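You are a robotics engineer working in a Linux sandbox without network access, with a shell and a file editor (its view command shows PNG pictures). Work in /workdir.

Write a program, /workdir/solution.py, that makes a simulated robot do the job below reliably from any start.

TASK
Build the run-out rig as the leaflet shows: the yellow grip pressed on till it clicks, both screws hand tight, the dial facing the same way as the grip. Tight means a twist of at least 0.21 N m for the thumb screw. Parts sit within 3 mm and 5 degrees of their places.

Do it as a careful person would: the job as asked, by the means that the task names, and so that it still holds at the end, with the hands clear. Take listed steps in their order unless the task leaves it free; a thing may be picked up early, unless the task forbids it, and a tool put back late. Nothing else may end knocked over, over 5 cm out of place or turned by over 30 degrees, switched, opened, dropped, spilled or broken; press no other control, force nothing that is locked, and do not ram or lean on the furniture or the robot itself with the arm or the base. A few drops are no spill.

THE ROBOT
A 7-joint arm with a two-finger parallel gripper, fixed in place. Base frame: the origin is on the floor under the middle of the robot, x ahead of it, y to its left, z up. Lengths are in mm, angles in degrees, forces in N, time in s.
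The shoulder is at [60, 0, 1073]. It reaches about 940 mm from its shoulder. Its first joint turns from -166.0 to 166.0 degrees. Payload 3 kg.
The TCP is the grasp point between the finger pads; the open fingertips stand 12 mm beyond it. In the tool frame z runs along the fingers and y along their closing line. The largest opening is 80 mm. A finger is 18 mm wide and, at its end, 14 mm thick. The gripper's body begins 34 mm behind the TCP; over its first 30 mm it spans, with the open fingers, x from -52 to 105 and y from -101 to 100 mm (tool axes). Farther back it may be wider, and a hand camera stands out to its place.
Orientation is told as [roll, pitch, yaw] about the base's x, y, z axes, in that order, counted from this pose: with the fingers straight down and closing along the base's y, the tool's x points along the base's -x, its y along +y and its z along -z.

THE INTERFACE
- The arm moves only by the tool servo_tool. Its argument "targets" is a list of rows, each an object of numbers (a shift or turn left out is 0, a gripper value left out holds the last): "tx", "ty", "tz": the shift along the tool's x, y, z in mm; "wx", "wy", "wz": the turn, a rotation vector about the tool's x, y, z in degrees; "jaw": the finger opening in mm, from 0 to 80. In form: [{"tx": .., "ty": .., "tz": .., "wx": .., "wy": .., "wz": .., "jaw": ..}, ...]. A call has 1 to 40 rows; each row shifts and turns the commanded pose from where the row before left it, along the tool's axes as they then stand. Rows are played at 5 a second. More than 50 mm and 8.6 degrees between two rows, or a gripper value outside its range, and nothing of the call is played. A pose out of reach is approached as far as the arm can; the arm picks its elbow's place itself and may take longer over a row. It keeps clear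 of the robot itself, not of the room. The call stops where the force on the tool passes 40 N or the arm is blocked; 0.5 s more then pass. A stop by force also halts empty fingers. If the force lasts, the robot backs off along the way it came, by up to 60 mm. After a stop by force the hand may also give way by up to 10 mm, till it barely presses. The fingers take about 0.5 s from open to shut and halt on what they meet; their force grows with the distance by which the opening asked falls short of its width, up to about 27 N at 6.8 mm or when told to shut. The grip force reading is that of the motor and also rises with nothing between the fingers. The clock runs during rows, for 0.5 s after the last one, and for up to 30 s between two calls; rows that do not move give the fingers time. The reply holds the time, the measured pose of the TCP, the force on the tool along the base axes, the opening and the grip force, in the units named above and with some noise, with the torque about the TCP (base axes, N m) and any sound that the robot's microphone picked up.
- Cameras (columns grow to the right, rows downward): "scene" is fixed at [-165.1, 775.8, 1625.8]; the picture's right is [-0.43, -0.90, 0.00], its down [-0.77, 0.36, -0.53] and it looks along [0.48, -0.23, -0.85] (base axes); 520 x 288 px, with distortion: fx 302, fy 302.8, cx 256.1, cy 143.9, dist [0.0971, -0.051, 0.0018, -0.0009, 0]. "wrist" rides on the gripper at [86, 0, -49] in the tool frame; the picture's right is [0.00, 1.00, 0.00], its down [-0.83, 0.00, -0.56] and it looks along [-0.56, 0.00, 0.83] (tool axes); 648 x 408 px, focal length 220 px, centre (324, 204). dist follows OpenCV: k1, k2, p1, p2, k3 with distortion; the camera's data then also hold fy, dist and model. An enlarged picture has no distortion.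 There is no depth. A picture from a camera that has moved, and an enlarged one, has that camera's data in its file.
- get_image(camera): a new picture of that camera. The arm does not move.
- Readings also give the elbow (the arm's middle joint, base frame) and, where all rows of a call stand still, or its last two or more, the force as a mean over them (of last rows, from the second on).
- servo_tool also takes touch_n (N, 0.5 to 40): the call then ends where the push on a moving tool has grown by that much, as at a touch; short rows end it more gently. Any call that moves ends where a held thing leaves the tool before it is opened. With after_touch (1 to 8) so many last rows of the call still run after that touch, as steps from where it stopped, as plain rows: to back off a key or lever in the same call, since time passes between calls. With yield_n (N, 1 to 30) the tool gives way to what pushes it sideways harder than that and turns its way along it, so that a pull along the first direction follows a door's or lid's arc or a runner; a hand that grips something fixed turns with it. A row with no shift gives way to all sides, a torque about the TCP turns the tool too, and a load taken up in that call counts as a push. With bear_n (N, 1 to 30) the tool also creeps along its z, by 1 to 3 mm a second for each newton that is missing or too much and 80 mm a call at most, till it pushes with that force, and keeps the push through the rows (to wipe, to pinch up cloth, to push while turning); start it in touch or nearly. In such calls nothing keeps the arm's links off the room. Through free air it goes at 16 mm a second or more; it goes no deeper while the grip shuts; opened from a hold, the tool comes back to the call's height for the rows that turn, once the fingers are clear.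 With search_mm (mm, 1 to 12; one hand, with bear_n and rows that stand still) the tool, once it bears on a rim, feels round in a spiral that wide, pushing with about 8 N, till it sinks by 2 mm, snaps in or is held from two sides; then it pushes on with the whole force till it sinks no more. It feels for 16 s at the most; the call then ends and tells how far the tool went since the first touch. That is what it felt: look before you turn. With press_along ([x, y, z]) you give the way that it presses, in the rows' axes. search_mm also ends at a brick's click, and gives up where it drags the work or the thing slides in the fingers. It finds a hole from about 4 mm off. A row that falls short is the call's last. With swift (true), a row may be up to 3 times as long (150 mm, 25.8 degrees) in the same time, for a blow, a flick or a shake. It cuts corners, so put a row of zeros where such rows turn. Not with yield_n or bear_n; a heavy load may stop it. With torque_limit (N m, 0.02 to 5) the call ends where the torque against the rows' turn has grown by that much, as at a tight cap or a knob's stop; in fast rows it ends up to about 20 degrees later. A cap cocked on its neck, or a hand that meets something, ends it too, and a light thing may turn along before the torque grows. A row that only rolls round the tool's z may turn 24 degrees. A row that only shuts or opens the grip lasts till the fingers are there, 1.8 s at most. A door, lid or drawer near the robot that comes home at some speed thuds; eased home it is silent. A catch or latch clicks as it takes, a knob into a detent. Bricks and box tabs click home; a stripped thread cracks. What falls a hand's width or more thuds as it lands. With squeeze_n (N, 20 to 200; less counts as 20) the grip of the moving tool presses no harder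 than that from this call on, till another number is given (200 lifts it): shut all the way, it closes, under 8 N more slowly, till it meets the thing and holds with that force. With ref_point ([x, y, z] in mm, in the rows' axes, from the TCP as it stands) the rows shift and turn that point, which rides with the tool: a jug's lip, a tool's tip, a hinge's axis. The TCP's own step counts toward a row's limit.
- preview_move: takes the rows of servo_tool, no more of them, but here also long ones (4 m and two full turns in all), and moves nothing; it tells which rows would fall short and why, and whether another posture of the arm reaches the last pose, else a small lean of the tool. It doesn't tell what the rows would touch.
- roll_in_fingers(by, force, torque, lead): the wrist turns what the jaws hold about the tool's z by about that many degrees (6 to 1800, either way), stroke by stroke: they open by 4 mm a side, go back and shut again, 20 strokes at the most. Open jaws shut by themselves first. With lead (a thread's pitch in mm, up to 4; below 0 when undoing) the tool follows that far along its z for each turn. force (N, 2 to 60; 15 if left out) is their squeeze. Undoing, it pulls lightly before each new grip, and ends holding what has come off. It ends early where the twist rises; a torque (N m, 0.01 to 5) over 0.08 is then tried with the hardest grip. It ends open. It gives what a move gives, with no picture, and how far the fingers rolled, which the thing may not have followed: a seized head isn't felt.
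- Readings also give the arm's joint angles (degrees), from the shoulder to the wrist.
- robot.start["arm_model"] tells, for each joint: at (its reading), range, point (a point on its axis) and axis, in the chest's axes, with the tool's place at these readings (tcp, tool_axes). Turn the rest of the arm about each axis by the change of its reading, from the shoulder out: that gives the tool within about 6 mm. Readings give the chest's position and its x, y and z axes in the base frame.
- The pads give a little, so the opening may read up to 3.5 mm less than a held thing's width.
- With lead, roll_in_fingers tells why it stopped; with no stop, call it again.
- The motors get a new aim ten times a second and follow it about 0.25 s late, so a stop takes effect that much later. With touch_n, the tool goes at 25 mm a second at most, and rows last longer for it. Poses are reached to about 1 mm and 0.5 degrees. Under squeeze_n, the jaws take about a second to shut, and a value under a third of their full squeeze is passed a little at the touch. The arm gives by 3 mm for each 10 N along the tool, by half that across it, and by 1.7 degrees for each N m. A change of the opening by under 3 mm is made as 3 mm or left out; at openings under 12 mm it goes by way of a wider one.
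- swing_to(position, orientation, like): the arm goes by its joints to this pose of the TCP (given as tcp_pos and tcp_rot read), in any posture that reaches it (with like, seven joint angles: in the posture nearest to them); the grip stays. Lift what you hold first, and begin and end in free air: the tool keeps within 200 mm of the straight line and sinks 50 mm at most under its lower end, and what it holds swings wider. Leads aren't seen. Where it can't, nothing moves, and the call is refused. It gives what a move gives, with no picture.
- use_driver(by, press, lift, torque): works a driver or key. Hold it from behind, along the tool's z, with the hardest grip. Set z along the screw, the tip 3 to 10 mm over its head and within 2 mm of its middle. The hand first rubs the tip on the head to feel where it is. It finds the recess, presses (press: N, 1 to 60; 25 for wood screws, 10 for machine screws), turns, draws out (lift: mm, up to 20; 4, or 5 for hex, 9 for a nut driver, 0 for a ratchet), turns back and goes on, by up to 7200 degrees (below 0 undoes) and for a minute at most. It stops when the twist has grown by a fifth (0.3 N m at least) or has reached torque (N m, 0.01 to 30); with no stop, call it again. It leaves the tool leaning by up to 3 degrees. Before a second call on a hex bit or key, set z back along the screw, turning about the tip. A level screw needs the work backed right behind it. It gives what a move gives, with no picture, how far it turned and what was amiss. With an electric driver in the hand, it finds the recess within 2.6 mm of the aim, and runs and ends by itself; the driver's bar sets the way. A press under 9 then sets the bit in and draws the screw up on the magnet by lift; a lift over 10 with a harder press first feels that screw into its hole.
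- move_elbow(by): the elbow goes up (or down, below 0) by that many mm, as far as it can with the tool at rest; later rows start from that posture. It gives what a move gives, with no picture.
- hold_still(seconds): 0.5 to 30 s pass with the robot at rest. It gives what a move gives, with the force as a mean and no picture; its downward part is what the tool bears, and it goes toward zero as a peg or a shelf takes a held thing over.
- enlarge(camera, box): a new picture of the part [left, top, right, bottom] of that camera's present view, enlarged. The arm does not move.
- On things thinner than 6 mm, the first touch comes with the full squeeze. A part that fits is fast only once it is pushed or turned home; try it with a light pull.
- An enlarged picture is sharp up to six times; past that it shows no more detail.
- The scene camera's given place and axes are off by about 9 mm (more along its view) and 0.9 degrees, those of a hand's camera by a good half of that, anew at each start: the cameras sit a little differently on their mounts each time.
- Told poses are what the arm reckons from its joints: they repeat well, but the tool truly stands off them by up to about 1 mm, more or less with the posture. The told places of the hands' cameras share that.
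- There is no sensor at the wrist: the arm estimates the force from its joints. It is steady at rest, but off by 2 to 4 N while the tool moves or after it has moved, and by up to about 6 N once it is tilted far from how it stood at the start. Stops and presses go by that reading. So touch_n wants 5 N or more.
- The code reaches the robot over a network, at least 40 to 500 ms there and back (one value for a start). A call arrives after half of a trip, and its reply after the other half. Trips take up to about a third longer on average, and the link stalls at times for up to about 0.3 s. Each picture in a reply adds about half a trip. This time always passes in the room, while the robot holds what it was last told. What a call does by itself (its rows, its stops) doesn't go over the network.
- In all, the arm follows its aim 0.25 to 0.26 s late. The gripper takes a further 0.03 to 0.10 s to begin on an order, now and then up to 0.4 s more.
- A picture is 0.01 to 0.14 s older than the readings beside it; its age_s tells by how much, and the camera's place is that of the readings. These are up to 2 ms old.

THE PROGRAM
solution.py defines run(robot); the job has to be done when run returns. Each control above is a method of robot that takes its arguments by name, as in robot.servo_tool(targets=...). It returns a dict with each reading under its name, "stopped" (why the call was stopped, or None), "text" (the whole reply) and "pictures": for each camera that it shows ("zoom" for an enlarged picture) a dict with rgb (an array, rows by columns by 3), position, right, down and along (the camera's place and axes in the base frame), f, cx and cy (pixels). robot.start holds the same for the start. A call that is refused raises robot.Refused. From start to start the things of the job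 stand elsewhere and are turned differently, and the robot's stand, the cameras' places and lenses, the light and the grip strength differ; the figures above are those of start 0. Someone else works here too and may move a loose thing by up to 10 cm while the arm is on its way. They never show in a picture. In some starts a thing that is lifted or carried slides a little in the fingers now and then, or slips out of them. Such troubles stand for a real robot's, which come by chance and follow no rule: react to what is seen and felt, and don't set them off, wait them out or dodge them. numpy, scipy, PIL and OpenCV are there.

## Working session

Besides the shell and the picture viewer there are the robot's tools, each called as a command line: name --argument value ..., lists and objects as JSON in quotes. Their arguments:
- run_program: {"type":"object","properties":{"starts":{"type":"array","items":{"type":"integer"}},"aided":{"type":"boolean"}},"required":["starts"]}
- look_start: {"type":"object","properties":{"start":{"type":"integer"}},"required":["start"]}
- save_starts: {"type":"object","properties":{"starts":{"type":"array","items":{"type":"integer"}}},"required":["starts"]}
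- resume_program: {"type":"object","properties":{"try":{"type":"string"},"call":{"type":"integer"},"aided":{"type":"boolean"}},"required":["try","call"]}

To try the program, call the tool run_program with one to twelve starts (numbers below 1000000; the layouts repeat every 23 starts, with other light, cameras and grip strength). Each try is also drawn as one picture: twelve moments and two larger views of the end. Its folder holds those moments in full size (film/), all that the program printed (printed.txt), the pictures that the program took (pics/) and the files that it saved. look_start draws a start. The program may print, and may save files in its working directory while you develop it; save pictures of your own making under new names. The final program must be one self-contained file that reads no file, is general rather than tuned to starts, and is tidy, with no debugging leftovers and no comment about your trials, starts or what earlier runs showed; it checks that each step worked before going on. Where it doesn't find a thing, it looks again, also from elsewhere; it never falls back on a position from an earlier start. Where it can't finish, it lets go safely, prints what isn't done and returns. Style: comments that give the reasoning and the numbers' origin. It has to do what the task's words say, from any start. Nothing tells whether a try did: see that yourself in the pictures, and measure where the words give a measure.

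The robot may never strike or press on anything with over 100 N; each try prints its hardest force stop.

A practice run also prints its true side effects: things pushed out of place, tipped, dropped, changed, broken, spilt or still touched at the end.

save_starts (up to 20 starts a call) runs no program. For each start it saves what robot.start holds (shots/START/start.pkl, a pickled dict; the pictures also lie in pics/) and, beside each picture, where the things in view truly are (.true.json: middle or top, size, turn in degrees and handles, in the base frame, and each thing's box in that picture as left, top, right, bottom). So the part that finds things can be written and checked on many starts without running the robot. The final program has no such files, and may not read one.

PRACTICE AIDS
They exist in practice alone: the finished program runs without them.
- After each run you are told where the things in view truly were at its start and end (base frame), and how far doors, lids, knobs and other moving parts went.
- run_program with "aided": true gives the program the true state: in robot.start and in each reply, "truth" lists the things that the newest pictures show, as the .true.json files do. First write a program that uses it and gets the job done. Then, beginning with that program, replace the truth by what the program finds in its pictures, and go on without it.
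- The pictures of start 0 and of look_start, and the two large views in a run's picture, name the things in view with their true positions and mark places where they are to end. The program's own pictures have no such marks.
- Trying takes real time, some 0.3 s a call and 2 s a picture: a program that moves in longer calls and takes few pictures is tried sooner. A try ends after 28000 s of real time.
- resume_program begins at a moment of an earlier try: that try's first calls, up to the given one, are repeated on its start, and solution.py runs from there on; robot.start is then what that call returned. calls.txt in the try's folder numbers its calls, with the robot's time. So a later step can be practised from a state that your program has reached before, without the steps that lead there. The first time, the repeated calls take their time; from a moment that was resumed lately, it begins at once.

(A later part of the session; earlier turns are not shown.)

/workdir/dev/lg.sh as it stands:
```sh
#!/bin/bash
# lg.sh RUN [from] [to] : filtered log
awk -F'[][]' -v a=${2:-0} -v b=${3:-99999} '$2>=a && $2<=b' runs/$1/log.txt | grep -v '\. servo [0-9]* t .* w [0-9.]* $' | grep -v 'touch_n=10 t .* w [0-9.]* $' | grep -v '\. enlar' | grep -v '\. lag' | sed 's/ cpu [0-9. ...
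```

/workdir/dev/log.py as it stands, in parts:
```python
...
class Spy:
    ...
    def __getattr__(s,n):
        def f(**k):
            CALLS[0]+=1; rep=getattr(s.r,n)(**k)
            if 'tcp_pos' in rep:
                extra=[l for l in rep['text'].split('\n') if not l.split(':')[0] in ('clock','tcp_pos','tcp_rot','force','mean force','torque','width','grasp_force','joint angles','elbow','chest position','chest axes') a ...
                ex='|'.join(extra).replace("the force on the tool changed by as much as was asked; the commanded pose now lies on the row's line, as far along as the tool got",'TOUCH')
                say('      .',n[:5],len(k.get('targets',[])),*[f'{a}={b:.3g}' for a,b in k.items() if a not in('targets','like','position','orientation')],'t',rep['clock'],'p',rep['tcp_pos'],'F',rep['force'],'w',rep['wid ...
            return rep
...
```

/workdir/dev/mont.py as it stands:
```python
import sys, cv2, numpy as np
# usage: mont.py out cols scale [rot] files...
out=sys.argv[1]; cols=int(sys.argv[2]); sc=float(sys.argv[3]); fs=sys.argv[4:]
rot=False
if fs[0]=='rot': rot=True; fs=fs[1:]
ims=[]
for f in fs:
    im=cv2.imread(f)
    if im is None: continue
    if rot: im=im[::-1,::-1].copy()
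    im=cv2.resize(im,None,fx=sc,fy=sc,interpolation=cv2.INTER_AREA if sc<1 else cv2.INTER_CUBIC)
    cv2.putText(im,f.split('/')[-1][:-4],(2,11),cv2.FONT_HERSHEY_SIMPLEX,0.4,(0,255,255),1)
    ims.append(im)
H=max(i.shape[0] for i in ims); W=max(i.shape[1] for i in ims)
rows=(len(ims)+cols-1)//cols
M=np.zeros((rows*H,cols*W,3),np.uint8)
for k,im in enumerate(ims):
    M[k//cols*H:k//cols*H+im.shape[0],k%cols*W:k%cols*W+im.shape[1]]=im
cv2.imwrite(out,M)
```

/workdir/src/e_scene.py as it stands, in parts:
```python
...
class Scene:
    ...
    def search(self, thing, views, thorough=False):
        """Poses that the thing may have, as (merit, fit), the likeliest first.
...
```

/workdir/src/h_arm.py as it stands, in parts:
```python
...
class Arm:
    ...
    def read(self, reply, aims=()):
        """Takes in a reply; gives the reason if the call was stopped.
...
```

```bash
cd /workdir; dev/lg.sh 025_start37 30 130 | cut -c1-170 | head -70
```

```text
[30] confirm vee block merit 1.29 pf 0.84 n 210 [-0. -0.5 -0.2] [-0. -0. 1.]
[34] home_in miss [ 0.2 0.3 -0. ] q [ 18. 45. 34. 108. -39. 39. -126.]
[35] . servo 5 touch_n=8 t 120.4 p [445.1, 486.0, 758.5] F [0.3, -0.4, 1.5] w 57.9 
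[36] grip w 39.8 of 40 gap 9.0 [-0.1 -0.1 0.6 -0.1 -0.1 0.5]
[38] . servo 37 t 131.9 p [549.9, 438.4, 818.1] F [-1.1, 0.3, 0.4] w 0.0 stopped in row 36: the held thing left the tool; the commanded pose is now the measured one
[38] SETBACK the vee block has slipped out of the fingers
[41] . swing 0 t 141.6 p [8.1, 446.4, 1100.1] F [-0.8, 0.5, 0.9] w 0.0 
[46] . swing 0 t 150.8 p [480.0, 158.9, 1099.4] F [-2.2, 1.3, 2.7] w 0.0 
[57] place vee block NOT FOUND
[57] ===== fitting the rear vee block
[57] next_carry rear vee block vee block cost 0.1 final True w 40 rel 58.0 tilts 9 9 goal [551.7 437.3 759.9]
[60] confirm vee block merit 1.26 pf 0.76 n 210 [ 0.7 -0.5 0.1] [-0. -0. 1.]
[64] home_in miss [ 0.3 -0.2 0.1] q [ 70. 23. 4. 138. -18. 26. -31.]
[65] . servo 5 touch_n=8 t 209.4 p [187.7, 446.2, 759.6] F [-0.9, 0.5, 2.7] w 57.9 
[66] grip w 39.8 of 40 gap 9.0 [ 0.8 -0.6 -0.4 0.1 -0.1 0. ]
[69] measure held vee block pf 0.85 n 165 col 0.82 [-0.4 -0.3 -0.3 -0.2 -0.6 0. ]
[70] measure base pf 0.60 n 455 col 0.52 [ 0.1 -0.5 -0.6 -0. -0.1 -0. ]
[71] . servo 3 touch_n=10 t 221.6 p [552.7, 438.4, 815.5] F [-0.6, 0.6, 1.5] w 39.8 stopped in row 2: TOUCH
[71] SETBACK the hand has met something
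[74] measure held vee block pf 0.84 n 167 col 0.33 [ 0.1 -0.1 0.1 0.2 -0.4 -0.2]
[75] . servo 7 touch_n=8 t 230.7 p [328.2, 438.8, 767.2] F [-0.7, 0.8, 0.1] w 39.8 
[76] . servo 6 touch_n=6 t 232.7 p [328.4, 439.2, 759.7] F [-1.6, -0.6, 4.3] w 39.8 
[81] . swing 0 t 244.1 p [7.7, 446.3, 1099.2] F [-0.4, -0.5, 1.1] w 79.8 
[86] . swing 0 t 253.2 p [480.2, 158.5, 1099.8] F [-3.2, -0.2, 0.3] w 79.8 
[102] . swing 0 t 284.7 p [104.7, 404.8, 1097.4] F [-1.3, 1.4, 1.6] w 79.8 
[107] . swing 0 t 294.3 p [459.0, -79.8, 1097.3] F [0.0, 1.3, 2.1] w 79.8 
[121] place vee block ([465.0, 224.0, 770.0], [-1.0, -0.3, 0.0], '0.97 0.37')
[121] ===== fitting the rear vee block
[121] next_carry rear vee block vee block cost 0.0 final True w 40 rel 58.0 tilts 0 0 goal [551.7 437.3 759.9]
[124] confirm vee block merit 1.29 pf 0.86 n 210 [ 0.4 -0.7 -0. ] [0. 0. 1.]
[128] home_in miss [ 0. 0.3 -0.5] q [ 6. 41. 48. 128. -57. 35. -133.]
[129] . servo 5 touch_n=8 t 366.3 p [330.0, 439.2, 759.7] F [0.2, 0.9, 2.9] w 57.8 
[130] grip w 39.8 of 40 gap 9.0 [-0.6 0. -0.7 0.1 0.2 0.1]
```

```bash
cd /workdir && ls runs/025_start37/ | head -50 | tr '\n' ' '; ls runs/025_start37/pics | head -40 | tr '\n' ' '; grep "place vee" runs/025_start37/log.txt; python3 dev/mont.py /workdir/pics/m.png 2 1 runs/025_start37/o069.jpg runs/025_start37/o070.jpg
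```

```text
calls.txt film film.png log.txt o030.jpg o060.jpg o069.jpg o070.jpg o074.jpg o124.jpg o133.jpg o134.jpg o138.jpg o188.jpg o197.jpg o198.jpg o202.jpg o252.jpg o261.jpg o262.jpg o266.jpg o316.jpg o325.jpg o326.jpg pics printed.txt solution.py t00.pkl v030.pkl v060.pkl v069.pkl v070.pkl v074.pkl v124.pkl v133.pkl v134.pkl v138.pkl v188.pkl v197.pkl v198.pkl v202.pkl v252.pkl v261.pkl v262.pkl v266.pkl v316.pkl v325.pkl v326.pkl 000_scene.json 000_scene.png 000_wrist.json 000_wrist.png 002_zoom.json 002_zoom.png 005_zoom.json 005_zoom.png 007_zoom.json 007_zoom.png 011_zoom.json 011_zoom.png 014_zoom.json 014_zoom.png 016_zoom.json 016_zoom.png 019_zoom.json 019_zoom.png 021_zoom.json 021_zoom.png 024_zoom.json 024_zoom.png 027_zoom.json 027_zoom.png 030_zoom.json 030_zoom.png 033_zoom.json 033_zoom.png 035_zoom.json 035_zoom.png 040_zoom.json 040_zoom.png 056_zoom.json 056_zoom.png 058_zoom.json 058_zoom.png 062_zoom.json 062_zoom.png 064_zoom.json 064_zoom.png [27]   place vee block ([186.0, 447.0, 756.0], [-0.0, 0.0, 1.0], '1.36 0.71')
[27]   place vee block ([445.0, 486.0, 757.0], [-0.0, -0.0, 1.0], '1.29 0.72')
[57]   place vee block NOT FOUND
[121]   place vee block ([465.0, 224.0, 770.0], [-1.0, -0.3, 0.0], '0.97 0.37')
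```

View /workdir/pics/m.png

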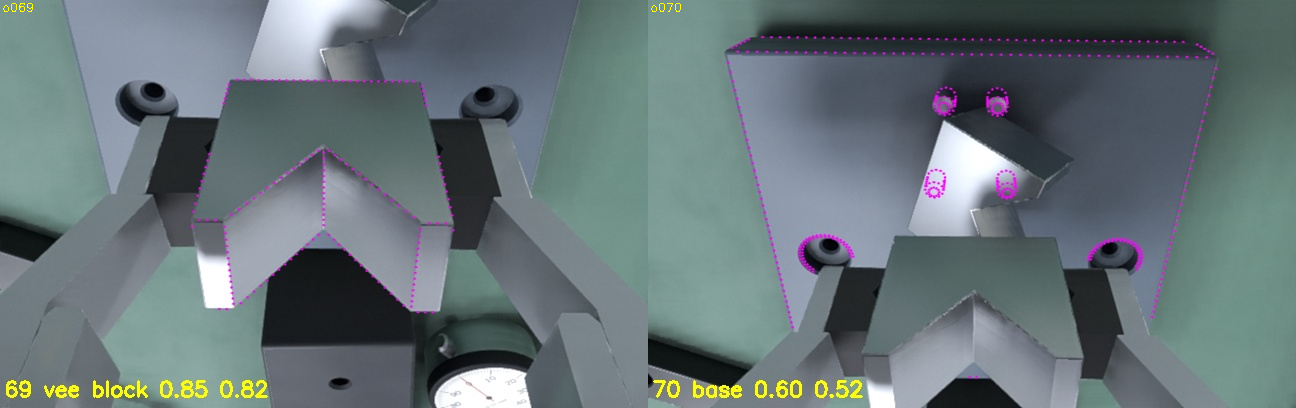

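```bash
cd /workdir && dev/lg.sh 025_start39 95 290 | grep -v "swing\|servo 1 touch_n=15\|measure base" | cut -c1-160 | head -75
```

```text
[95] . servo 2 touch_n=10 t 217.4 p [728.1, 143.1, 786.4] F [-1.8, 0.4, 0.6] w 48.0 stops so far: 1, the hardest at 40 N
[95] home_in miss [-0.1 -0.7 0.4] q [ -4. 48. 19. 93. -21. 42. -113.]
[96] . servo 5 touch_n=8 t 219.1 p [728.8, 144.5, 764.5] F [-1.8, 0.0, 1.1] w 48.0 stops so far: 1, the hardest at 40 N
[97] . servo 1 t 220.1 p [728.7, 144.2, 764.3] F [-1.8, 0.0, 1.2] w 29.6 stops so far: 1, the hardest at 40 N
[97] grip w 29.6 of 30 gap 9.0 [ 0.1 -0.6 -0.3 -0.2 0.2 0.2]
[98] . servo 6 t 222.0 p [728.2, 144.3, 808.7] F [-0.4, 0.8, 0.6] w 29.6 stops so far: 1, the hardest at 40 N
[99] . servo 11 t 225.0 p [600.9, 117.7, 827.7] F [-0.9, -0.9, 1.0] w 29.6 stops so far: 1, the hardest at 40 N
[100] measure held end stop pf 0.63 n 66 col 0.89 [ 0.3 0. -1.2 -0. -0.9 -0. ]
[102] . servo 3 touch_n=10 t 227.2 p [602.1, 117.2, 806.4] F [-3.2, 0.1, -0.3] w 29.6 stops so far: 1, the hardest at 40 N
[103] . servo 1 touch_n=10 t 228.1 p [601.9, 117.3, 803.3] F [-0.4, 2.4, 0.5] w 29.6 stops so far: 1, the hardest at 40 N
[104] . servo 1 touch_n=10 t 228.9 p [602.1, 117.2, 800.0] F [-1.9, 1.2, 0.5] w 29.6 stops so far: 1, the hardest at 40 N
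[105] . servo 1 touch_n=10 t 229.8 p [602.1, 117.4, 797.8] F [-1.2, -0.6, 1.5] w 29.6 stops so far: 1, the hardest at 40 N
[106] . servo 1 touch_n=10 t 230.7 p [602.3, 117.5, 795.8] F [-0.4, 0.1, 0.3] w 29.6 stops so far: 1, the hardest at 40 N
[106] home_in miss [ 0.3 -0. 0.2] q [ 1. 29. 10. 125. -14. 27. -62.]
[107] . servo 5 touch_n=10 t 232.4 p [601.7, 118.2, 791.4] F [-3.3, 0.1, 4.5] w 29.6 stops so far: 1, the hardest at 40 N
[108] . servo 5 touch_n=10 t 233.9 p [601.1, 117.9, 790.4] F [-3.6, 1.2, 0.8] w 29.6 stops so far: 1, the hardest at 40 N|stopped in row 4: TOUCH
[109] . servo 1 touch_n=18 t 234.8 p [601.1, 117.9, 790.5] F [-3.4, 1.2, 0.1] w 29.6 stops so far: 1, the hardest at 40 N
[110] . servo 5 touch_n=18 t 236.5 p [601.3, 117.9, 784.2] F [-4.8, 0.4, 2.3] w 29.6 stops so far: 1, the hardest at 40 N
[110] slide_in True gap 0.1 [-0.9 0.4 0.1]
[111] . servo 1 t 238.0 p [601.2, 117.9, 784.2] F [-0.7, -0.3, 1.7] w 47.6 stops so far: 1, the hardest at 40 N
[112] . servo 6 t 239.9 p [601.7, 118.2, 854.2] F [-1.7, -0.9, 0.1] w 47.6 stops so far: 1, the hardest at 40 N
[113] . servo 1 t 241.0 p [601.7, 118.1, 854.1] F [-1.8, -1.0, 0.1] w 79.6 stops so far: 1, the hardest at 40 N
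[114] measure end stop pf 0.82 n 91 col 0.88 [ 0.1 0.3 -0.2 0.4 0. -0. ]
[114] SAVED t03 real 502
[114] ===== fitting the test bar
[114] next_carry test bar test bar cost 3.6 final True w 12 rel 30.0 tilts 72 18 goal [599. 106.1 787. ]
[115] . servo 1 t 243.0 p [601.7, 118.1, 854.1] F [-1.8, -0.9, 0.1] w 79.6 stops so far: 1, the hardest at 40 N
[116] . servo 19 t 247.7 p [700.3, 422.6, 880.2] F [-0.1, 1.9, 1.0] w 79.6 stops so far: 1, the hardest at 40 N
[118] . servo 17 t 253.1 p [713.4, 293.2, 885.1] F [-0.4, -0.1, 0.8] w 79.6 stops so far: 1, the hardest at 40 N
[117] confirm test bar merit 1.10 pf 0.54 n 148 [ 38.7 -42.4 -72. ] [ 0.2 -1. 0. ]
[120] . servo 17 t 259.3 p [560.0, 386.3, 874.3] F [-2.2, -0.6, -0.4] w 79.6 stops so far: 1, the hardest at 40 N
[119] confirm test bar merit 1.20 pf 0.70 n 114 [ 39.8 -42. -71.9] [ 0.1 -1. -0. ]
[121] confirm test bar merit 0.22 pf 0.00 n 0 [ 39.8 -41.9 -71.9] [ 0.1 -1. -0. ]
[121] next_carry test bar white block cost 1.5 final False w 56 rel 66.0 tilts 27 27 goal [674.1 365.7 740.4]
[122] . servo 1 t 263.5 p [560.2, 386.1, 874.1] F [-1.3, 0.0, 0.4] w 79.6 stops so far: 1, the hardest at 40 N
[123] . servo 15 t 267.5 p [716.0, 308.4, 835.1] F [-1.8, -1.4, 1.1] w 79.6 stops so far: 1, the hardest at 40 N
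[124] confirm white block merit 1.32 pf 0.82 n 396 [3.7 0.8 0.8] [-0. -0. 1.]
[125] . servo 1 t 269.6 p [715.8, 308.7, 835.0] F [-1.8, -1.4, 0.9] w 73.6 stops so far: 1, the hardest at 40 N
[126] . servo 4 touch_n=10 t 271.3 p [717.4, 309.7, 811.1] F [-1.3, -1.3, 1.3] w 73.6 stops so far: 1, the hardest at 40 N
[127] . servo 2 touch_n=10 t 272.4 p [718.1, 309.8, 797.8] F [-1.2, -1.7, -0.1] w 73.6 stops so far: 1, the hardest at 40 N
[128] . servo 2 touch_n=10 t 273.5 p [718.1, 309.0, 788.5] F [-2.9, -0.1, 1.7] w 73.6 stops so far: 1, the hardest at 40 N
[128] home_in miss [ 0.4 -0.2 -0.1] q [13. 52. 10. 85. 29. 41. 80.]
[129] . servo 5 touch_n=8 t 275.2 p [717.6, 308.9, 766.0] F [-1.3, 0.4, 0.0] w 73.6 stops so far: 1, the hardest at 40 N
[130] . servo 1 t 276.7 p [717.5, 308.9, 766.6] F [-0.9, -1.1, 1.0] w 56.2 stops so far: 1, the hardest at 40 N
[130] grip w 56.2 of 56 gap 9.0 [-0.2 -0.2 -0.1 -0.2 0.3 0.1]
[131] . servo 10 t 279.4 p [694.1, 332.6, 766.6] F [-1.5, -2.4, 4.2] w 56.0 stops so far: 1, the hardest at 40 N
[132] . servo 1 t 280.3 p [694.0, 333.5, 765.4] F [-1.3, 0.7, 0.6] w 66.0 stops so far: 1, the hardest at 40 N
[133] . servo 6 t 282.1 p [694.0, 332.4, 836.0] F [-1.0, 0.4, 0.8] w 66.0 stops so far: 1, the hardest at 40 N
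[134] . servo 1 t 283.3 p [693.7, 332.9, 835.9] F [-1.1, 0.4, 0.9] w 80.0 stops so far: 1, the hardest at 40 N
[134] next_carry test bar test bar cost 2.5 final True w 12 rel 30.0 tilts 1 0 goal [599. 106.1 787. ]
[135] . servo 1 t 284.6 p [693.7, 332.9, 835.9] F [-1.1, 0.4, 0.9] w 80.0 stops so far: 1, the hardest at 40 N
[136] . servo 25 t 290.4 p [738.6, 397.9, 821.7] F [-0.5, 0.0, -0.5] w 80.0 stops so far: 1, the hardest at 40 N
[138] . servo 12 t 294.8 p [652.3, 291.4, 916.2] F [0.1, 0.1, 0.6] w 80.0 stops so far: 1, the hardest at 40 N
[137] confirm test bar merit 0.88 pf 0.49 n 215 [-18.2 -23.4 31.1] [ 0.5 -0.9 0. ]
[140] . servo 15 t 300.8 p [631.7, 400.0, 918.8] F [-1.2, 1.0, -0.4] w 80.0 stops so far: 1, the hardest at 40 N
[139] confirm test bar merit 0.60 pf 0.35 n 242 [-23.7 -30.9 33.3] [ 0.5 -0.9 0. ]
[142] . servo 10 t 305.6 p [509.4, 333.3, 876.7] F [-0.6, 1.2, -0.3] w 80.0 stops so far: 1, the hardest at 40 N
[141] confirm test bar merit 0.70 pf 0.43 n 177 [-97.8 -38.6 32. ] [-0.5 0.9 -0. ]
[143] SETBACK the test bar is no longer where it was
[144] . servo 5 t 309.7 p [509.1, 332.7, 936.6] F [-1.2, -0.4, 1.8] w 80.0 stops so far: 1, the hardest at 40 N
[145] . servo 12 t 312.9 p [365.0, 329.6, 1100.1] F [-1.5, -1.1, 1.1] w 80.0 stops so far: 1, the hardest at 40 N
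[147] . servo 11 t 316.2 p [504.1, 71.6, 1099.6] F [0.8, -0.6, 0.8] w 80.0 stops so far: 1, the hardest at 40 N
[149] . servo 11 t 319.4 p [453.8, -216.9, 1099.3] F [-0.6, 0.1, 0.0] w 80.0 stops so far: 1, the hardest at 40 N
[151] . servo 10 t 322.5 p [639.8, -373.8, 1108.8] F [-0.7, -0.7, 0.4] w 80.0 stops so far: 1, the hardest at 40 N
[154] . servo 10 t 327.6 p [733.9, -140.0, 1110.4] F [-1.2, -0.4, 0.8] w 80.0 stops so far: 1, the hardest at 40 N
[156] . servo 10 t 330.7 p [739.3, 110.6, 1109.6] F [0.5, -0.9, -0.4] w 80.0 stops so far: 1, the hardest at 40 N
[158] . servo 10 t 333.8 p [654.4, 346.7, 1109.3] F [0.7, 0.6, 1.8] w 80.0 stops so far: 1, the hardest at 40 N
[160] . servo 10 t 336.9 p [490.7, 536.5, 1109.1] F [-1.7, -0.6, 0.4] w 80.0 stops so far: 1, the hardest at 40 N
[161] place test bar ([636.0, 429.0, 819.0], [-0.0, -0.0, 1.0], '0.96 0.46')
[161] ===== fitting the test bar
[161] next_carry test bar test bar cost 3.2 final True w 12 rel 30.0 tilts 72 18 goal [599. 106.1 787. ]
[162] . servo 1 t 340.2 p [490.6, 536.5, 1109.0] F [-1.7, -0.6, 0.4] w 80.0 stops so far: 1, the hardest at 40 N
[163] . servo 22 t 345.5 p [633.5, 430.3, 879.7] F [-0.4, 2.2, 0.5] w 80.0 stops so far: 1, the hardest at 40 N
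[164] confirm test bar merit 1.12 pf 0.65 n 92 [ 0.4 2.5 -0. ] [-0. -0. 1.]
[165] . servo 1 t 348.0 p [633.6, 430.2, 879.8] F [-0.4, 2.2, 0.6] w 30.0 stops so far: 1, the hardest at 40 N
```

```bash
cd /workdir && sed -i "s/and not l.startswith('joints allow')/and not l.startswith(('joints allow','stops so far'))/" dev/log.py && sed -i 's#^awk\(.*\) runs/$1/log.txt |#sed "s/stops so far[^|]*|\\?//" runs/$1/log.txt | awk\1 |#' dev/lg.sh && cat dev/lg.sh && grep -n -m1 -B6 "stops so far" runs/025_start39/log.txt | cut -c1-260; dev/lg.sh 025_start39 165 275 | grep -v "swing\|servo 1 touch_n=15" | cut -c1-150 | head -60; python3 dev/mont.py /workdir/pics/m.png 3 0.75 runs/025_start39/o117.jpg runs/025_start39/o119.jpg runs/025_start39/o121.jpg
```

```text
#!/bin/bash
# lg.sh RUN [from] [to] : filtered log
sed "s/stops so far[^|]*|\?//" runs/$1/log.txt | awk -F'[][]' -v a=${2:-0} -v b=${3:-99999} '$2>=a && $2<=b' | grep -v '\. servo [0-9]* t .* w [0-9.]* $' | grep -v 'touch_n=10 t .* w [0-9.]* $' | grep -v '\. enlar' | grep -v '\. lag' | sed 's/ cpu [0-9.]*$//; s/  */ /g' | cut -c1-200
103-[81]       . servo 1 touch_n=10 t 197.3 p [590.2, 16.4, 786.8] F [-1.7, 0.2, -0.6] w 22.0 
104-[82]       . servo 1 touch_n=10 t 198.2 p [589.7, 16.3, 783.9] F [-1.2, -0.2, -1.4] w 22.0 
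105-[82]   home_in miss [-0.5  0.3 -0.5] q [ -25.   30.   23.  129.  -28.   25. -152.] cpu 0.0
106-[83]       . servo 5 touch_n=10 t 199.9 p [590.2, 16.1, 778.3] F [0.3, 0.8, -1.1] w 22.0 
107-[84]       . servo 5 touch_n=10 t 201.6 p [590.4, 15.9, 772.9] F [-1.5, 0.3, 3.7] w 22.0 
108-[84]   slide_in True gap 0.0 [ 0.1 -0.1  0. ] cpu 0.0
109:[85]       . servo 1 t 202.7 p [590.4, 16.0, 772.4] F [-1.0, 0.1, 2.6] w 40.0 stops so far: 1, the hardest at 40 N|stopped in row 1: the force on the tool passed its limit at 40 N (the readings are from after the stop); the commanded pose is now the measur
[168] home_in miss [ 0.2 -0.1 -0. ] q [ 43. 61. 14. 73. -84. 88. -46.]
[169] . servo 5 touch_n=8 t 353.7 p [634.1, 433.9, 810.0] F [-0.2, 1.5, 0.6] w 30.0 
[170] grip w 11.3 of 12 gap 9.0 [-0.1 -0.1 0.4 0.1 0. -0.1]
[172] measure white block pf 0.81 n 101 col 0.44 [-0.1 1.1 0. -0.1 -0.3 -0.4]
[175] measure held test bar pf 0.56 n 207 col 0.71 [-0.5 -0.9 3.5 0.3 -2.2 -0.3]
[177] measure held test bar pf 0.45 n 77 col 0.84 [ 8.3 0.4 -8.1 -0.4 1.1 -0. ]
[178] measure base pf 0.76 n 395 col 0.79 [ 1.3 -0.5 -0.1 -0.1 -0. -0.1]
[183] home_in miss [0.1 0.1 0.4] q [-44. 33. 42. 131. -14. 25. -79.]
[185] slide_in True gap -0.5 [ 0. -0.6 -0.5]
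[189] measure test bar pf 0.32 n 241 col 0.66 [ 0.3 0.1 -0.2 -0.5 0. 0.2]
[191] measure base pf 0.82 n 435 col 0.81 [-0.3 -0.6 -0. 0. 0. -0. ]
[192] measure test bar pf 0.74 n 205 col 0.78 [ 0.4 -2.1 0.2 0.2 -0. 0.3]
[192] SAVED t04 real 679
[192] ===== fitting the grip
[192] next_carry grip grip cost 2.1 final True w 30 rel 48.0 tilts 45 45 goal [587.3 -24.4 787. ]
[195] confirm grip merit 1.28 pf 0.72 n 145 [ 4.1 2.1 -0.2] [ 0. -0. 1.]
[199] home_in miss [-0.6 -0.3 -0.5] q [ 27. 61. 35. 81. -69. 88. -33.]
[200] . servo 5 touch_n=8 t 398.3 p [547.4, 428.0, 755.8] F [0.3, -0.4, 1.9] w 48.0 
[201] grip w 28.8 of 30 gap 9.0 [ 0.7 0.1 0.5 -0.1 0. 0. ]
[204] measure held grip pf 0.53 n 110 col 0.00 [-0.2 -0.2 0.6 0. 3.4 0. ]
[206] measure held grip pf 0.67 n 95 col 0.00 [ 1.6 -0.3 0.2 0.1 -8.1 -0. ]
[207] measure base pf 0.78 n 368 col 0.21 [ 0.6 0.6 -0.7 -0.1 -0.1 0. ]
[212] home_in miss [ 0.1 0.4 -0.3] q [-76. 58. 58. 125. -29. 35. -87.]
[233] press_on False gap -8.2 [1.4 8.1 0.6]
[235] measure held grip pf 0.79 n 95 col 0.13 [-0.2 -0.5 0. 0.1 0.1 0. ]
[240] home_in miss [ 0.3 -0.2 -0.3] q [-76. 58. 58. 125. -29. 35. -88.]
[258] press_on False gap -8.4 [1. 8.3 0.7]
[260] measure held grip pf 0.81 n 95 col 0.07 [-0.2 -0.3 0.1 0. -0. -0. ]
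[265] home_in miss [-0.3 -0. 1. ] q [-77. 58. 58. 126. -30. 36. -87.]
```

View /workdir/pics/m.png

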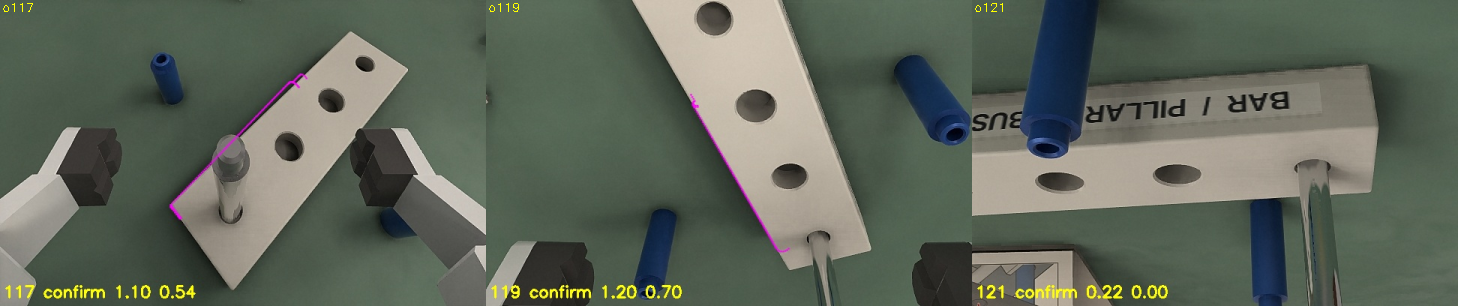

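```bash
cd /workdir && grep "^\[8[5-7]\]" runs/025_start39/log.txt | cut -c1-420; sed "s/stops so far[^|]*|\?//" runs/025_start39/log.txt | awk -F'[][]' '$2>=212 && $2<=234' | sed 's/  */ /g; s/\. servo//' | cut -c1-110; sed -n '84,86p' runs/025_start39/calls.txt | cut -c1-200; python3 dev/mont.py /workdir/pics/m.png 3 0.8 runs/025_start39/o{192,204,206,207,235,260}.jpg
```

```text
[85]       . servo 1 t 202.7 p [590.4, 16.0, 772.4] F [-1.0, 0.1, 2.6] w 40.0 stops so far: 1, the hardest at 40 N|stopped in row 1: the force on the tool passed its limit at 40 N (the readings are from after the stop); the commanded pose is now the measured one
[86]       . servo 6 t 204.6 p [589.7, 15.9, 842.3] F [-1.2, 1.3, -0.6] w 40.0 stops so far: 1, the hardest at 40 N
[87]       . servo 1 t 205.9 p [589.7, 15.8, 842.9] F [-0.7, 1.3, -0.2] w 80.0 stops so far: 1, the hardest at 40 N
[212]  1 touch_n=10 t 414.4 p [584.5, -60.1, 789.2] F [-2.4, -2.1, 1.4] w 28.7 
[212] home_in miss [ 0.1 0.4 -0.3] q [-76. 58. 58. 125. -29. 35. -87.] cpu 0.0
[213]  3 t 415.7 p [584.5, -57.7, 789.4] F [-1.7, -1.1, 0.3] w 28.7 
[214]  4 t 417.2 p [584.5, -55.4, 789.8] F [-2.5, 0.1, 0.3] w 28.7 
[215]  3 t 418.5 p [585.1, -51.7, 789.9] F [-2.3, -1.4, 0.4] w 28.7 
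[216]  4 t 419.9 p [585.4, -49.0, 790.0] F [-2.6, 0.2, 0.5] w 28.7 
[217]  3 t 421.2 p [585.7, -46.6, 790.3] F [-2.3, 0.4, -0.2] w 28.7 
[218]  4 t 422.7 p [585.8, -43.2, 790.4] F [-3.0, -0.8, -0.4] w 28.7 
[219]  3 t 423.9 p [586.2, -42.0, 790.0] F [-2.9, -2.0, -0.2] w 28.7 
[220]  2 t 425.0 p [586.6, -41.3, 790.2] F [-3.0, -3.4, -0.3] w 28.7 
[221]  2 t 426.1 p [586.4, -40.7, 790.2] F [-3.5, -3.1, -0.4] w 28.7 
[222]  2 t 427.1 p [586.4, -39.8, 790.3] F [-2.6, -4.3, -0.9] w 28.7 
[223]  2 t 428.2 p [586.4, -38.9, 790.1] F [-2.6, -4.8, -0.9] w 28.7 
[224]  2 t 429.3 p [586.5, -38.4, 790.2] F [-2.7, -5.3, -0.7] w 28.7 
[224] . lag [ 2.3 -1.4 -3.2 -0.1 0.2 -0.2] q [-74. 57. 58. 126. -29. 34. -85.]
[225]  2 t 430.4 p [586.5, -38.2, 790.2] F [-2.7, -5.6, -0.7] w 28.7 
[225] . lag [ 3. -1.4 -3.6 -0.1 0.2 -0.2] q [-74. 57. 58. 126. -29. 34. -85.]
[226]  2 t 431.5 p [587.0, -37.7, 790.2] F [-1.9, -7.9, 1.0] w 28.7 
[226] . lag [ 3.4 -1.9 -3.9 -0.1 0.2 -0.1] q [-74. 57. 58. 126. -29. 33. -85.]
[227]  2 t 432.6 p [587.1, -37.4, 790.3] F [-4.0, -9.0, 2.1] w 28.7 
[227] . lag [ 3.9 -1.9 -4.3 0.1 0.1 0. ] q [-74. 57. 58. 126. -29. 33. -85.]
[228]  2 t 433.6 p [586.4, -36.4, 790.6] F [-2.6, -8.5, 0.0] w 28.7 
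[228] . lag [ 3.8 -1.1 -4.6 0.1 0.1 0. ] q [-74. 57. 58. 126. -29. 33. -85.]
[229]  2 t 434.7 p [586.8, -36.0, 789.9] F [-2.8, -9.7, -0.1] w 28.7 
[229] . lag [ 4.7 -1.5 -4.3 0.1 0.1 0. ] q [-74. 57. 58. 126. -29. 33. -85.]
[230]  2 t 436.0 p [587.4, -35.1, 790.4] F [-3.0, -10.1, -0.1] w 28.7 
[230] . lag [ 4.5 -2. -4.8 0.1 0.1 0. ] q [-74. 57. 58. 126. -29. 33. -85.]
[231]  2 t 437.0 p [587.6, -34.6, 789.8] F [-3.3, -9.6, 0.5] w 28.7 
[231] . lag [ 5.2 -2.2 -4.5 0.1 0.1 0. ] q [-74. 57. 58. 126. -29. 33. -85.]
[232]  2 t 438.1 p [587.1, -33.6, 790.3] F [-3.5, -9.1, 0.6] w 28.7 
[232] . lag [ 5. -1.6 -5. 0.1 0.1 0. ] q [-74. 57. 58. 126. -29. 33. -85.]
[233]  2 t 439.2 p [587.5, -32.7, 790.0] F [-3.1, -11.3, 0.9] w 28.7 
[233] . lag [ 5.2 -1.9 -4.8 0.1 0.1 0. ] q [-74. 57. 58. 126. -29. 33. -85.]
[233] press_on False gap -8.2 [1.4 8.1 0.6] cpu 0.1
[234]  9 t 441.6 p [583.3, -69.8, 789.6] F [-1.3, -1.6, 0.2] w 28.7 
84 201.6 s servo_tool
85 202.7 s servo_tool
86 204.6 s servo_tool
```

View /workdir/pics/m.png

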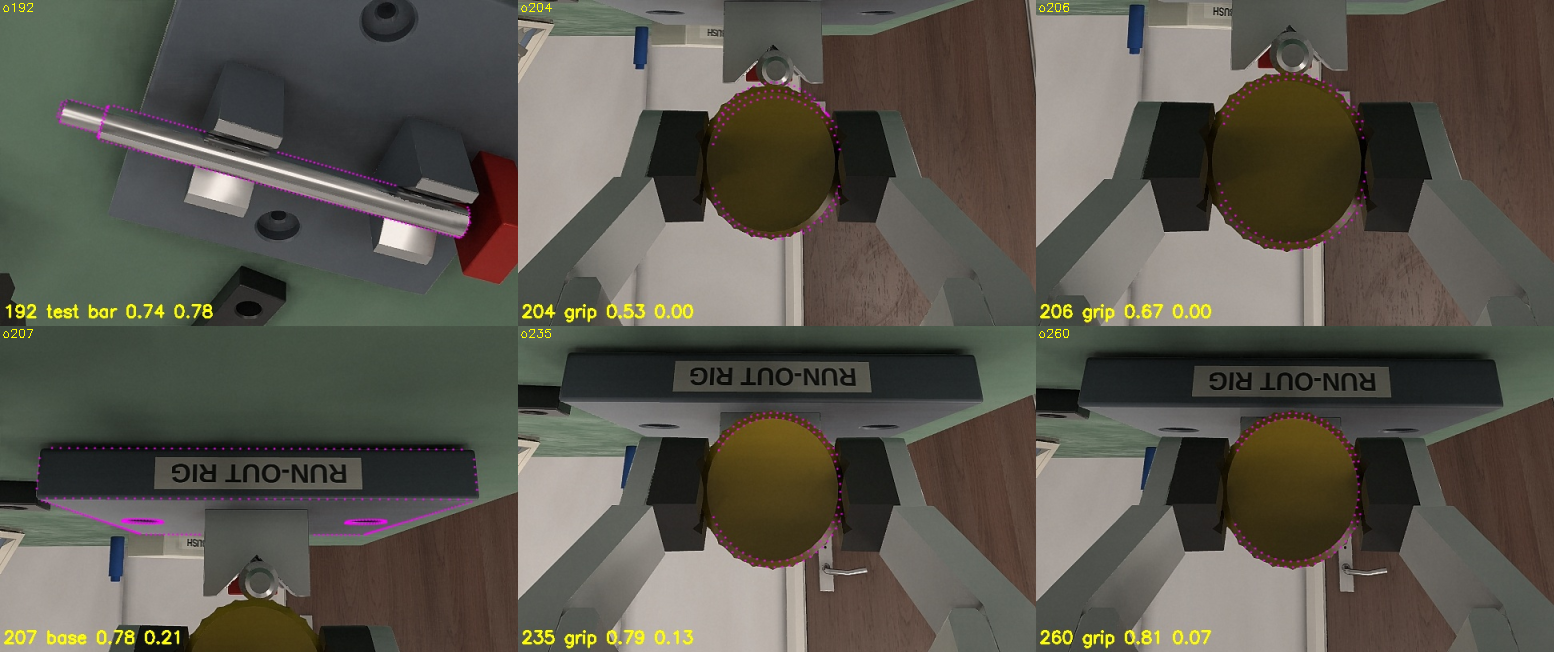

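```bash
cd /workdir && cat > /tmp/pr.py <<'EOF'
import re,sys,glob,numpy as np
np.set_printoptions(precision=1,suppress=True,linewidth=220)
for f in sys.argv[1:]:
    L=open(f).read().split('\n'); k=0
    for i,l in enumerate(L):
        if 'press_on' in l:
            k+=1
            if k>4 and k%6: continue
            j=i
            while 'home_in' not in L[j]: j-=1
            rows=[(np.array(eval(re.search(r' p (\[.*?\])',x)[1])),np.array(eval(re.search(r' F (\[.*?\])',x)[1])),'snap' in x or 'click' in x) for x in L[j-1:i] if ' p [' in x]
            gap=float(re.search(r'gap (\S+)',l)[1]); P=np.array([r[0] for r in rows]); F=np.array([r[1] for r in rows])
            far=np.argmax(np.linalg.norm(P-P[0],axis=1)); way=P[far]-P[0]; way[2]=0; way/=np.linalg.norm(way)
            past=(P-P[-1])@way-gap; push=(F[0]-F)@way
            print(f[5:-8],l.split()[0],l.split()[2],' '.join(f'{a:.1f}:{b:.0f}{"*" if r[2] else ""}' for a,b,r in list(zip(past,push,rows))[3:]))
EOF
python3 /tmp/pr.py runs/02[45]_*/log.txt runs/022_*/log.txt | cut -c1-230; grep -h "held grip" runs/02[45]_start{13,31,35,46,33,38}/log.txt 2>/dev/null | cut -c1-100; grep -h "next_carry grip" runs/02[45]_*/log.txt | cut -c1-100
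```

```text
024_start13 [212] True -11.7:1 -8.3:0 -5.5:1 -2.7:1 -0.5:1 0.8:1 1.2:3 1.4:4 1.7:5 2.2:6 2.7:7 3.4:8 4.4:8* 3.0:-1 -0.8:-2
024_start31 [195] True -10.7:1 -7.9:1 -4.8:1 -1.9:1 -0.3:3 0.0:4 0.4:5 1.0:6 1.3:7 1.9:8 2.2:9 3.1:9* 2.5:3 1.4:-0 -0.9:0
024_start35 [253] True -11.2:2 -7.3:0 -5.2:0 -1.5:1 -0.1:1 0.6:3 1.2:3 1.6:5 2.1:6 2.6:6 2.8:6 3.4:6 4.3:6 5.4:7* 3.7:-2 -0.3:-4
024_start46 [271] True -11.1:1 -8.2:-0 -5.2:-0 -1.9:0 0.8:-1 1.2:-0 1.7:2 2.0:3 2.4:4 3.0:6 4.3:7* 2.6:-1 -0.2:-2
025_start33 [257] True -10.4:-1 -8.1:-0 -4.9:0 -1.9:-1 0.3:2 0.4:3 0.5:3 0.8:5 1.0:6 1.5:7 2.4:8 3.1:8* 2.8:3 0.8:-2 -0.3:-2
025_start38 [244] True -10.9:0 -7.8:0 -4.5:0 -2.0:1 -0.0:3 0.7:4 1.1:6 1.7:7 2.2:8 2.5:8 2.9:10 3.8:10* 2.9:4 0.8:-0 -0.4:-1
025_start39 [233] False -10.9:-1 -8.2:-2 -5.8:-2 -2.4:-1 -1.2:-0 -0.4:1 0.1:1 1.0:2 1.9:3 2.4:3 2.6:4 3.2:6 3.5:7 4.4:6 4.8:8 5.8:8 6.3:8 7.3:7 8.2:9
025_start39 [258] False -11.2:-2 -8.5:1 -5.3:-0 -3.0:-1 -1.2:1 0.6:1 0.6:1 1.8:1 3.3:1 3.4:1 4.3:2 4.9:3 5.4:3 6.5:4 7.2:4 8.4:3
025_start39 [282] False -9.2:-0 -6.4:1 -3.3:0 -0.8:1 -0.2:1 1.0:0 1.9:1 3.3:1 3.3:1 4.2:0 5.5:2 6.1:2 7.0:3 8.9:0
025_start39 [299] False -2.5:2 0.4:0 3.8:0 5.8:-0 7.1:1 7.0:1 8.8:1
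025_start39 [346] False -11.0:0 -8.6:2 -5.6:2 -2.9:2 -0.3:2 0.7:2 1.1:2 2.0:-0 3.3:0 4.3:0 5.3:1 6.4:-0 6.4:-0 7.6:2 8.5:1
025_start39 [524] False -11.0:1 -7.6:2 -4.6:-1 -2.2:-0 0.5:1 0.7:0 2.1:2 3.0:-0 4.6:2 5.2:0 6.1:0 6.0:0 7.6:1 9.5:1
025_start39 [662] False -11.3:0 -7.7:-1 -5.1:-2 -1.6:0 0.2:-0 1.2:-1 2.4:0 3.4:-1 4.9:-1 4.8:-1 6.5:-0 7.4:-1 8.8:0
025_start39 [864] False -10.9:1 -8.1:1 -5.1:1 -1.4:1 0.2:1 0.8:1 2.5:0 3.3:-0 4.5:1 5.4:1 6.9:1 6.9:1 8.2:0
025_start39 [999] False -8.4:0 -5.5:0 -2.2:0 -0.4:1 0.6:1 2.0:1 2.7:1 4.1:-0 5.2:0 6.4:1 7.5:-0 7.4:-0 8.9:-1
025_start39 [1199] False -11.1:-1 -8.6:-0 -5.0:-0 -2.4:-1 0.3:0 1.0:-1 2.3:-1 3.0:-0 4.4:-0 4.4:-0 5.7:0 6.8:-1 7.8:-1 9.0:-0
025_start39 [1334] False -11.1:-0 -7.9:-0 -5.0:1 -1.8:-1 -0.3:-2 0.6:-1 2.0:-2 3.0:-2 4.0:-1 5.2:-1 6.4:-1 6.7:-1 7.9:1 9.1:0
025_start39 [1532] False -11.9:1 -8.4:0 -5.1:1 -2.2:0 -0.0:0 1.2:0 2.2:-1 2.2:-1 3.7:1 4.4:0 5.8:1 6.8:1 8.2:1
025_start39 [1666] False -11.1:-0 -7.8:-1 -5.1:-0 -2.1:0 0.3:-1 0.9:-2 2.6:0 2.6:0 4.2:-1 4.9:1 6.3:-1 7.0:-1 7.5:-0 9.2:-1
025_start39 [1864] False -11.6:-2 -8.5:-1 -5.3:-1 -1.9:-0 -0.5:-1 0.5:-0 1.7:-0 2.8:-0 3.6:-1 4.6:1 6.1:1 6.9:0 8.5:0
025_start39 [1996] False -8.2:0 -5.1:0 -2.3:-1 1.0:-3 2.5:-2 3.5:-1 4.0:0 4.8:1 6.2:0 6.9:-0 8.4:-1
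022_start9 [260] True -9.6:-0 -7.4:0 -4.3:-1 -1.7:-1 -0.2:1 0.1:2 0.3:4 0.7:5 1.4:6 2.4:6* 2.0:2 0.8:-2 -0.9:-1
[171]   measure held grip sup 0.78 n 104 col 0.64 [ 0.3  0.   0.5 -0.  -2.   0. ]
[189]   measure held grip sup 0.82 n 133 col 0.75 [ 1.   0.1 -0.  -0.1  0.5  0.1]
[155]   measure held grip sup 0.85 n 134 col 0.00 [-1.4  0.   0.4 -0.   0.8 -0. ]
[172]   measure held grip sup 0.80 n 97 col 0.82 [-0.2  0.  -1.2 -0.  -2.3  0. ]
[76]   measure held grip sup 0.80 n 94 col 0.59 [ 0.4 -0.  -0.   0.1  0.9 -0. ]
[229]   measure held grip sup 0.81 n 117 col 0.89 [ 0.9  0.  -0.9 -0.1  0.5  0.1]
[230]   measure held grip sup 0.73 n 116 col 0.00 [ 0.  -0.5 -0.5  0.1 -0.7  0.1]
[250]   measure held grip sup 0.70 n 135 col 0.53 [-0.5 -0.1 -1.   0.   0.  -0. ]
[156]   measure held grip pf 0.81 n 125 col 0.00 [-0.6  0.3  0.2 -0.1  1.2 -0. ]
[173]   measure held grip pf 0.31 n 94 col 0.32 [-0.2  0.1  4.7 -0.   0.4  0.1]
[175]   measure held grip pf 0.79 n 111 col 0.51 [-1.2  0.1  0.6 -0.  -0.9  0. ]
[179]   measure held grip pf 0.83 n 114 col 0.89 [-0.7  0.1  0.8 -0.1 -0.3 -0. ]
[217]   measure held grip pf 0.83 n 124 col 0.00 [-1.2  0.2 -0.2 -0.1  2.3 -0. ]
[234]   measure held grip pf 0.71 n 96 col 0.69 [ 0.1  0.1 -0.4  0.  -1.   0. ]
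[199]   measure held grip pf 0.80 n 113 col 0.02 [-0.9 -0.1  0.5  0.  -0.1  0. ]
[219]   measure held grip pf 0.62 n 155 col 0.71 [ 0.7 -0.1 -0.3  0.   2.1  0. ]
[221]   measure held grip pf 0.61 n 155 col 0.71 [ 0.7 -0.  -0.3  0.   2.1  0.1]
[159]   next_carry grip grip cost 5.7 final False w 30 rel 48.0 tilts 0 0 goal [535.9  26.  783.1] c
[176]   next_carry grip grip cost 2.5 final True w 30 rel 48.0 tilts 45 45 goal [427.8 169.  786.9] 
[130]   next_carry grip black block cost 0.0 final False w 56 rel 74.0 tilts 0 0 goal [566.9 293.2 7
[143]   next_carry grip grip cost 5.0 final False w 30 rel 48.0 tilts 45 45 goal [570.6 264.  796.4]
[160]   next_carry grip grip cost 0.1 final True w 30 rel 48.0 tilts 0 0 goal [440.2 394.1 786.4] cp
[217]   next_carry grip grip cost 3.0 final True w 30 rel 48.0 tilts 45 45 goal [317.6 537.2 786.4] 
[215]   next_carry grip grip cost 5.8 final False w 30 rel 48.0 tilts 45 45 goal [650.6 395.3 795.9]
[235]   next_carry grip grip cost 0.5 final True w 30 rel 48.0 tilts 18 18 goal [509.8 654.2 786.9] 
[128]   next_carry grip white block cost 2.5 final False w 56 rel 66.0 tilts 27 27 goal [347.2 701.1
[141]   next_carry grip grip cost 6.3 final False w 30 rel 48.0 tilts 36 54 goal [734.4 322.8 797.5]
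[161]   next_carry grip grip cost 0.3 final True w 30 rel 48.0 tilts 9 9 goal [476.9 597.1 786.8] cp
[202]   next_carry grip grip cost 6.1 final False w 30 rel 48.0 tilts 36 54 goal [734.1 322.  797.3]
[222]   next_carry grip grip cost 0.2 final True w 30 rel 48.0 tilts 9 9 goal [476.9 597.1 786.8] cp
[170]   next_carry grip pillar cost 0.0 final False w 18 rel 36.0 tilts 0 0 goal [-20. 625. 740.] cp
[187]   next_carry grip grip cost 4.9 final False w 30 rel 48.0 tilts 45 45 goal [614.9 214.8 798.1]
[204]   next_carry grip grip cost 0.0 final True w 30 rel 48.0 tilts 0 0 goal [369.9 401.1 786.8] cp
[192]   next_carry grip grip cost 2.1 final True w 30 rel 48.0 tilts 45 45 goal [587.3 -24.4 787. ] 
[485]   next_carry grip grip cost 0.0 final True w 30 rel 48.0 tilts 0 0 goal [587.3 -24.4 787. ] cp
[806]   next_carry grip grip cost 0.0 final True w 30 rel 48.0 tilts 0 0 goal [587.3 -24.4 787. ] cp
[1119]   next_carry grip grip cost 0.0 final True w 30 rel 48.0 tilts 0 0 goal [587.3 -24.4 787. ] c
[1431]   next_carry grip grip cost 0.0 final True w 30 rel 48.0 tilts 0 0 goal [587.3 -24.4 787. ] c
[1740]   next_carry grip grip cost 0.0 final True w 30 rel 48.0 tilts 0 0 goal [587.3 -24.4 787. ] c
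```

```bash
cd /workdir && for f in runs/02[2-5]_*/log.txt; do grep -B2 "SETBACK.*slipped" $f | grep "left the tool\|SETBACK" | sed "s#^#${f:5:11} #; s/stops so far[^|]*|//; s/the held thing left.*//; s/F \[.*\] w//; s/  */ /g" | paste - - | sed 's/\t0.*SETBACK/ /; s/has slipped.*//' | cut -c1-170; done; dev/lg.sh 025_start33 170 203 | grep -v swing | cut -c1-150;  dev/lg.sh 025_start38 0 60 | grep -v "swing\|touch_n=15" | cut -c1-120 | head -24
```

```text
022_start1/ [114] . servo 24 t 211.1 p [316.7, 570.2, 857.8] 0.0 stopped in row 11:   the test bar 
022_start9/ [61] . servo 6 t 144.8 p [78.0, 686.1, 803.0] 0.0 stopped in row 6:   the vee block 
022_start9/ [90] . servo 23 t 199.9 p [263.4, 570.4, 831.9] 0.0 stopped in row 13:   the vee block 
022_start9/ [362] . servo 17 t 610.7 p [380.1, 418.0, 814.0] 0.0 stopped in row 5:   the bridge 
024_start35 [44] . servo 16 t 136.3 p [135.8, 591.2, 822.3] 0.0 stopped in row 5:   the vee block 
024_start35 [433] . servo 23 t 893.2 p [211.6, 686.2, 809.1] 0.0 stopped in row 1:   the bush 
024_start46 [317] . servo 16 t 516.0 p [335.2, 575.3, 837.6] 0.0 stopped in row 9:   the pillar 
024_start46 [488] . servo 28 t 759.5 p [394.7, 515.5, 845.4] 0.0 stopped in row 15:   the bush 
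025_start33 [381] . servo 6 t 665.1 p [673.9, 172.8, 791.8] 0.0 stopped in row 5:   the thumb screw 
025_start33 [501] . servo 13 t 1093.4 p [704.9, 377.0, 827.1] 0.0 stopped in row 4:   the dial 
025_start33 [544] . servo 20 t 1193.8 p [681.9, 444.4, 840.5] 0.0 stopped in row 4:   the dial 
025_start37 [38] . servo 37 t 131.9 p [549.9, 438.4, 818.1] 0.0 stopped in row 36:   the vee block 
025_start37 [329] . servo 19 t 777.3 p [330.8, 441.3, 796.4] 0.0 stopped in row 19:   the vee block 
[170] grip w 29.0 of 30 gap 9.0 [ 0.8 -0.5 0.5 0.4 0.1 0.1]
[173] measure held grip pf 0.31 n 94 col 0.32 [-0.2 0.1 4.7 -0. 0.4 0.1]
[175] measure held grip pf 0.79 n 111 col 0.51 [-1.2 0.1 0.6 -0. -0.9 0. ]
[176] measure base pf 0.41 n 62 col 0.11 [ 0.1 0.8 0.2 -0. -0. 0.1]
[176] SETBACK the grip has shifted too far in the fingers
[179] measure held grip pf 0.83 n 114 col 0.89 [-0.7 0.1 0.8 -0.1 -0.3 -0. ]
[180] . servo 6 touch_n=8 t 354.6 p [201.3, 615.7, 771.5] F [2.0, -0.1, 0.6] w 28.8 
[181] . servo 6 touch_n=6 t 356.4 p [201.6, 615.8, 763.9] F [3.0, -1.7, 2.9] w 28.8 
[202] ===== fitting the grip
[202] next_carry grip grip cost 6.1 final False w 30 rel 48.0 tilts 36 54 goal [734.1 322. 797.3]
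[0] ===== finding the parts
[18] place leaflet ([530.0, 632.0, 871.0], [-0.0, 0.0, 1.0], '1.16 0.69')
[18] place base NOT FOUND
[18] place white block ([428.0, 621.0, 775.0], [0.0, -0.0, 1.0], '0.84 0.31')
[18] place black block ([600.0, 227.0, 758.0], [-0.0, -0.0, 1.0], '0.96 0.43')
[42] place leaflet NOT FOUND
[42] place base NOT FOUND
[42] place white block ([215.0, 578.0, 749.0], [-0.0, -0.0, 1.0], '1.02 0.53')
[42] place black block NOT FOUND
[42] SETBACK the base plate is not found
[42] ===== finding the parts
[59] place leaflet ([532.0, 635.0, 871.0], [0.0, -0.0, 1.0], '1.12 0.75')
[59] place base ([309.0, 347.0, 755.0], [-0.0, -0.0, 1.0], '0.92 0.29')
[59] place white block ([215.0, 584.0, 756.0], [-0.0, -0.0, 1.0], '0.90 0.37')
[59] place black block ([603.0, 230.0, 758.0], [-0.0, -0.0, 1.0], '1.02 0.44')
```

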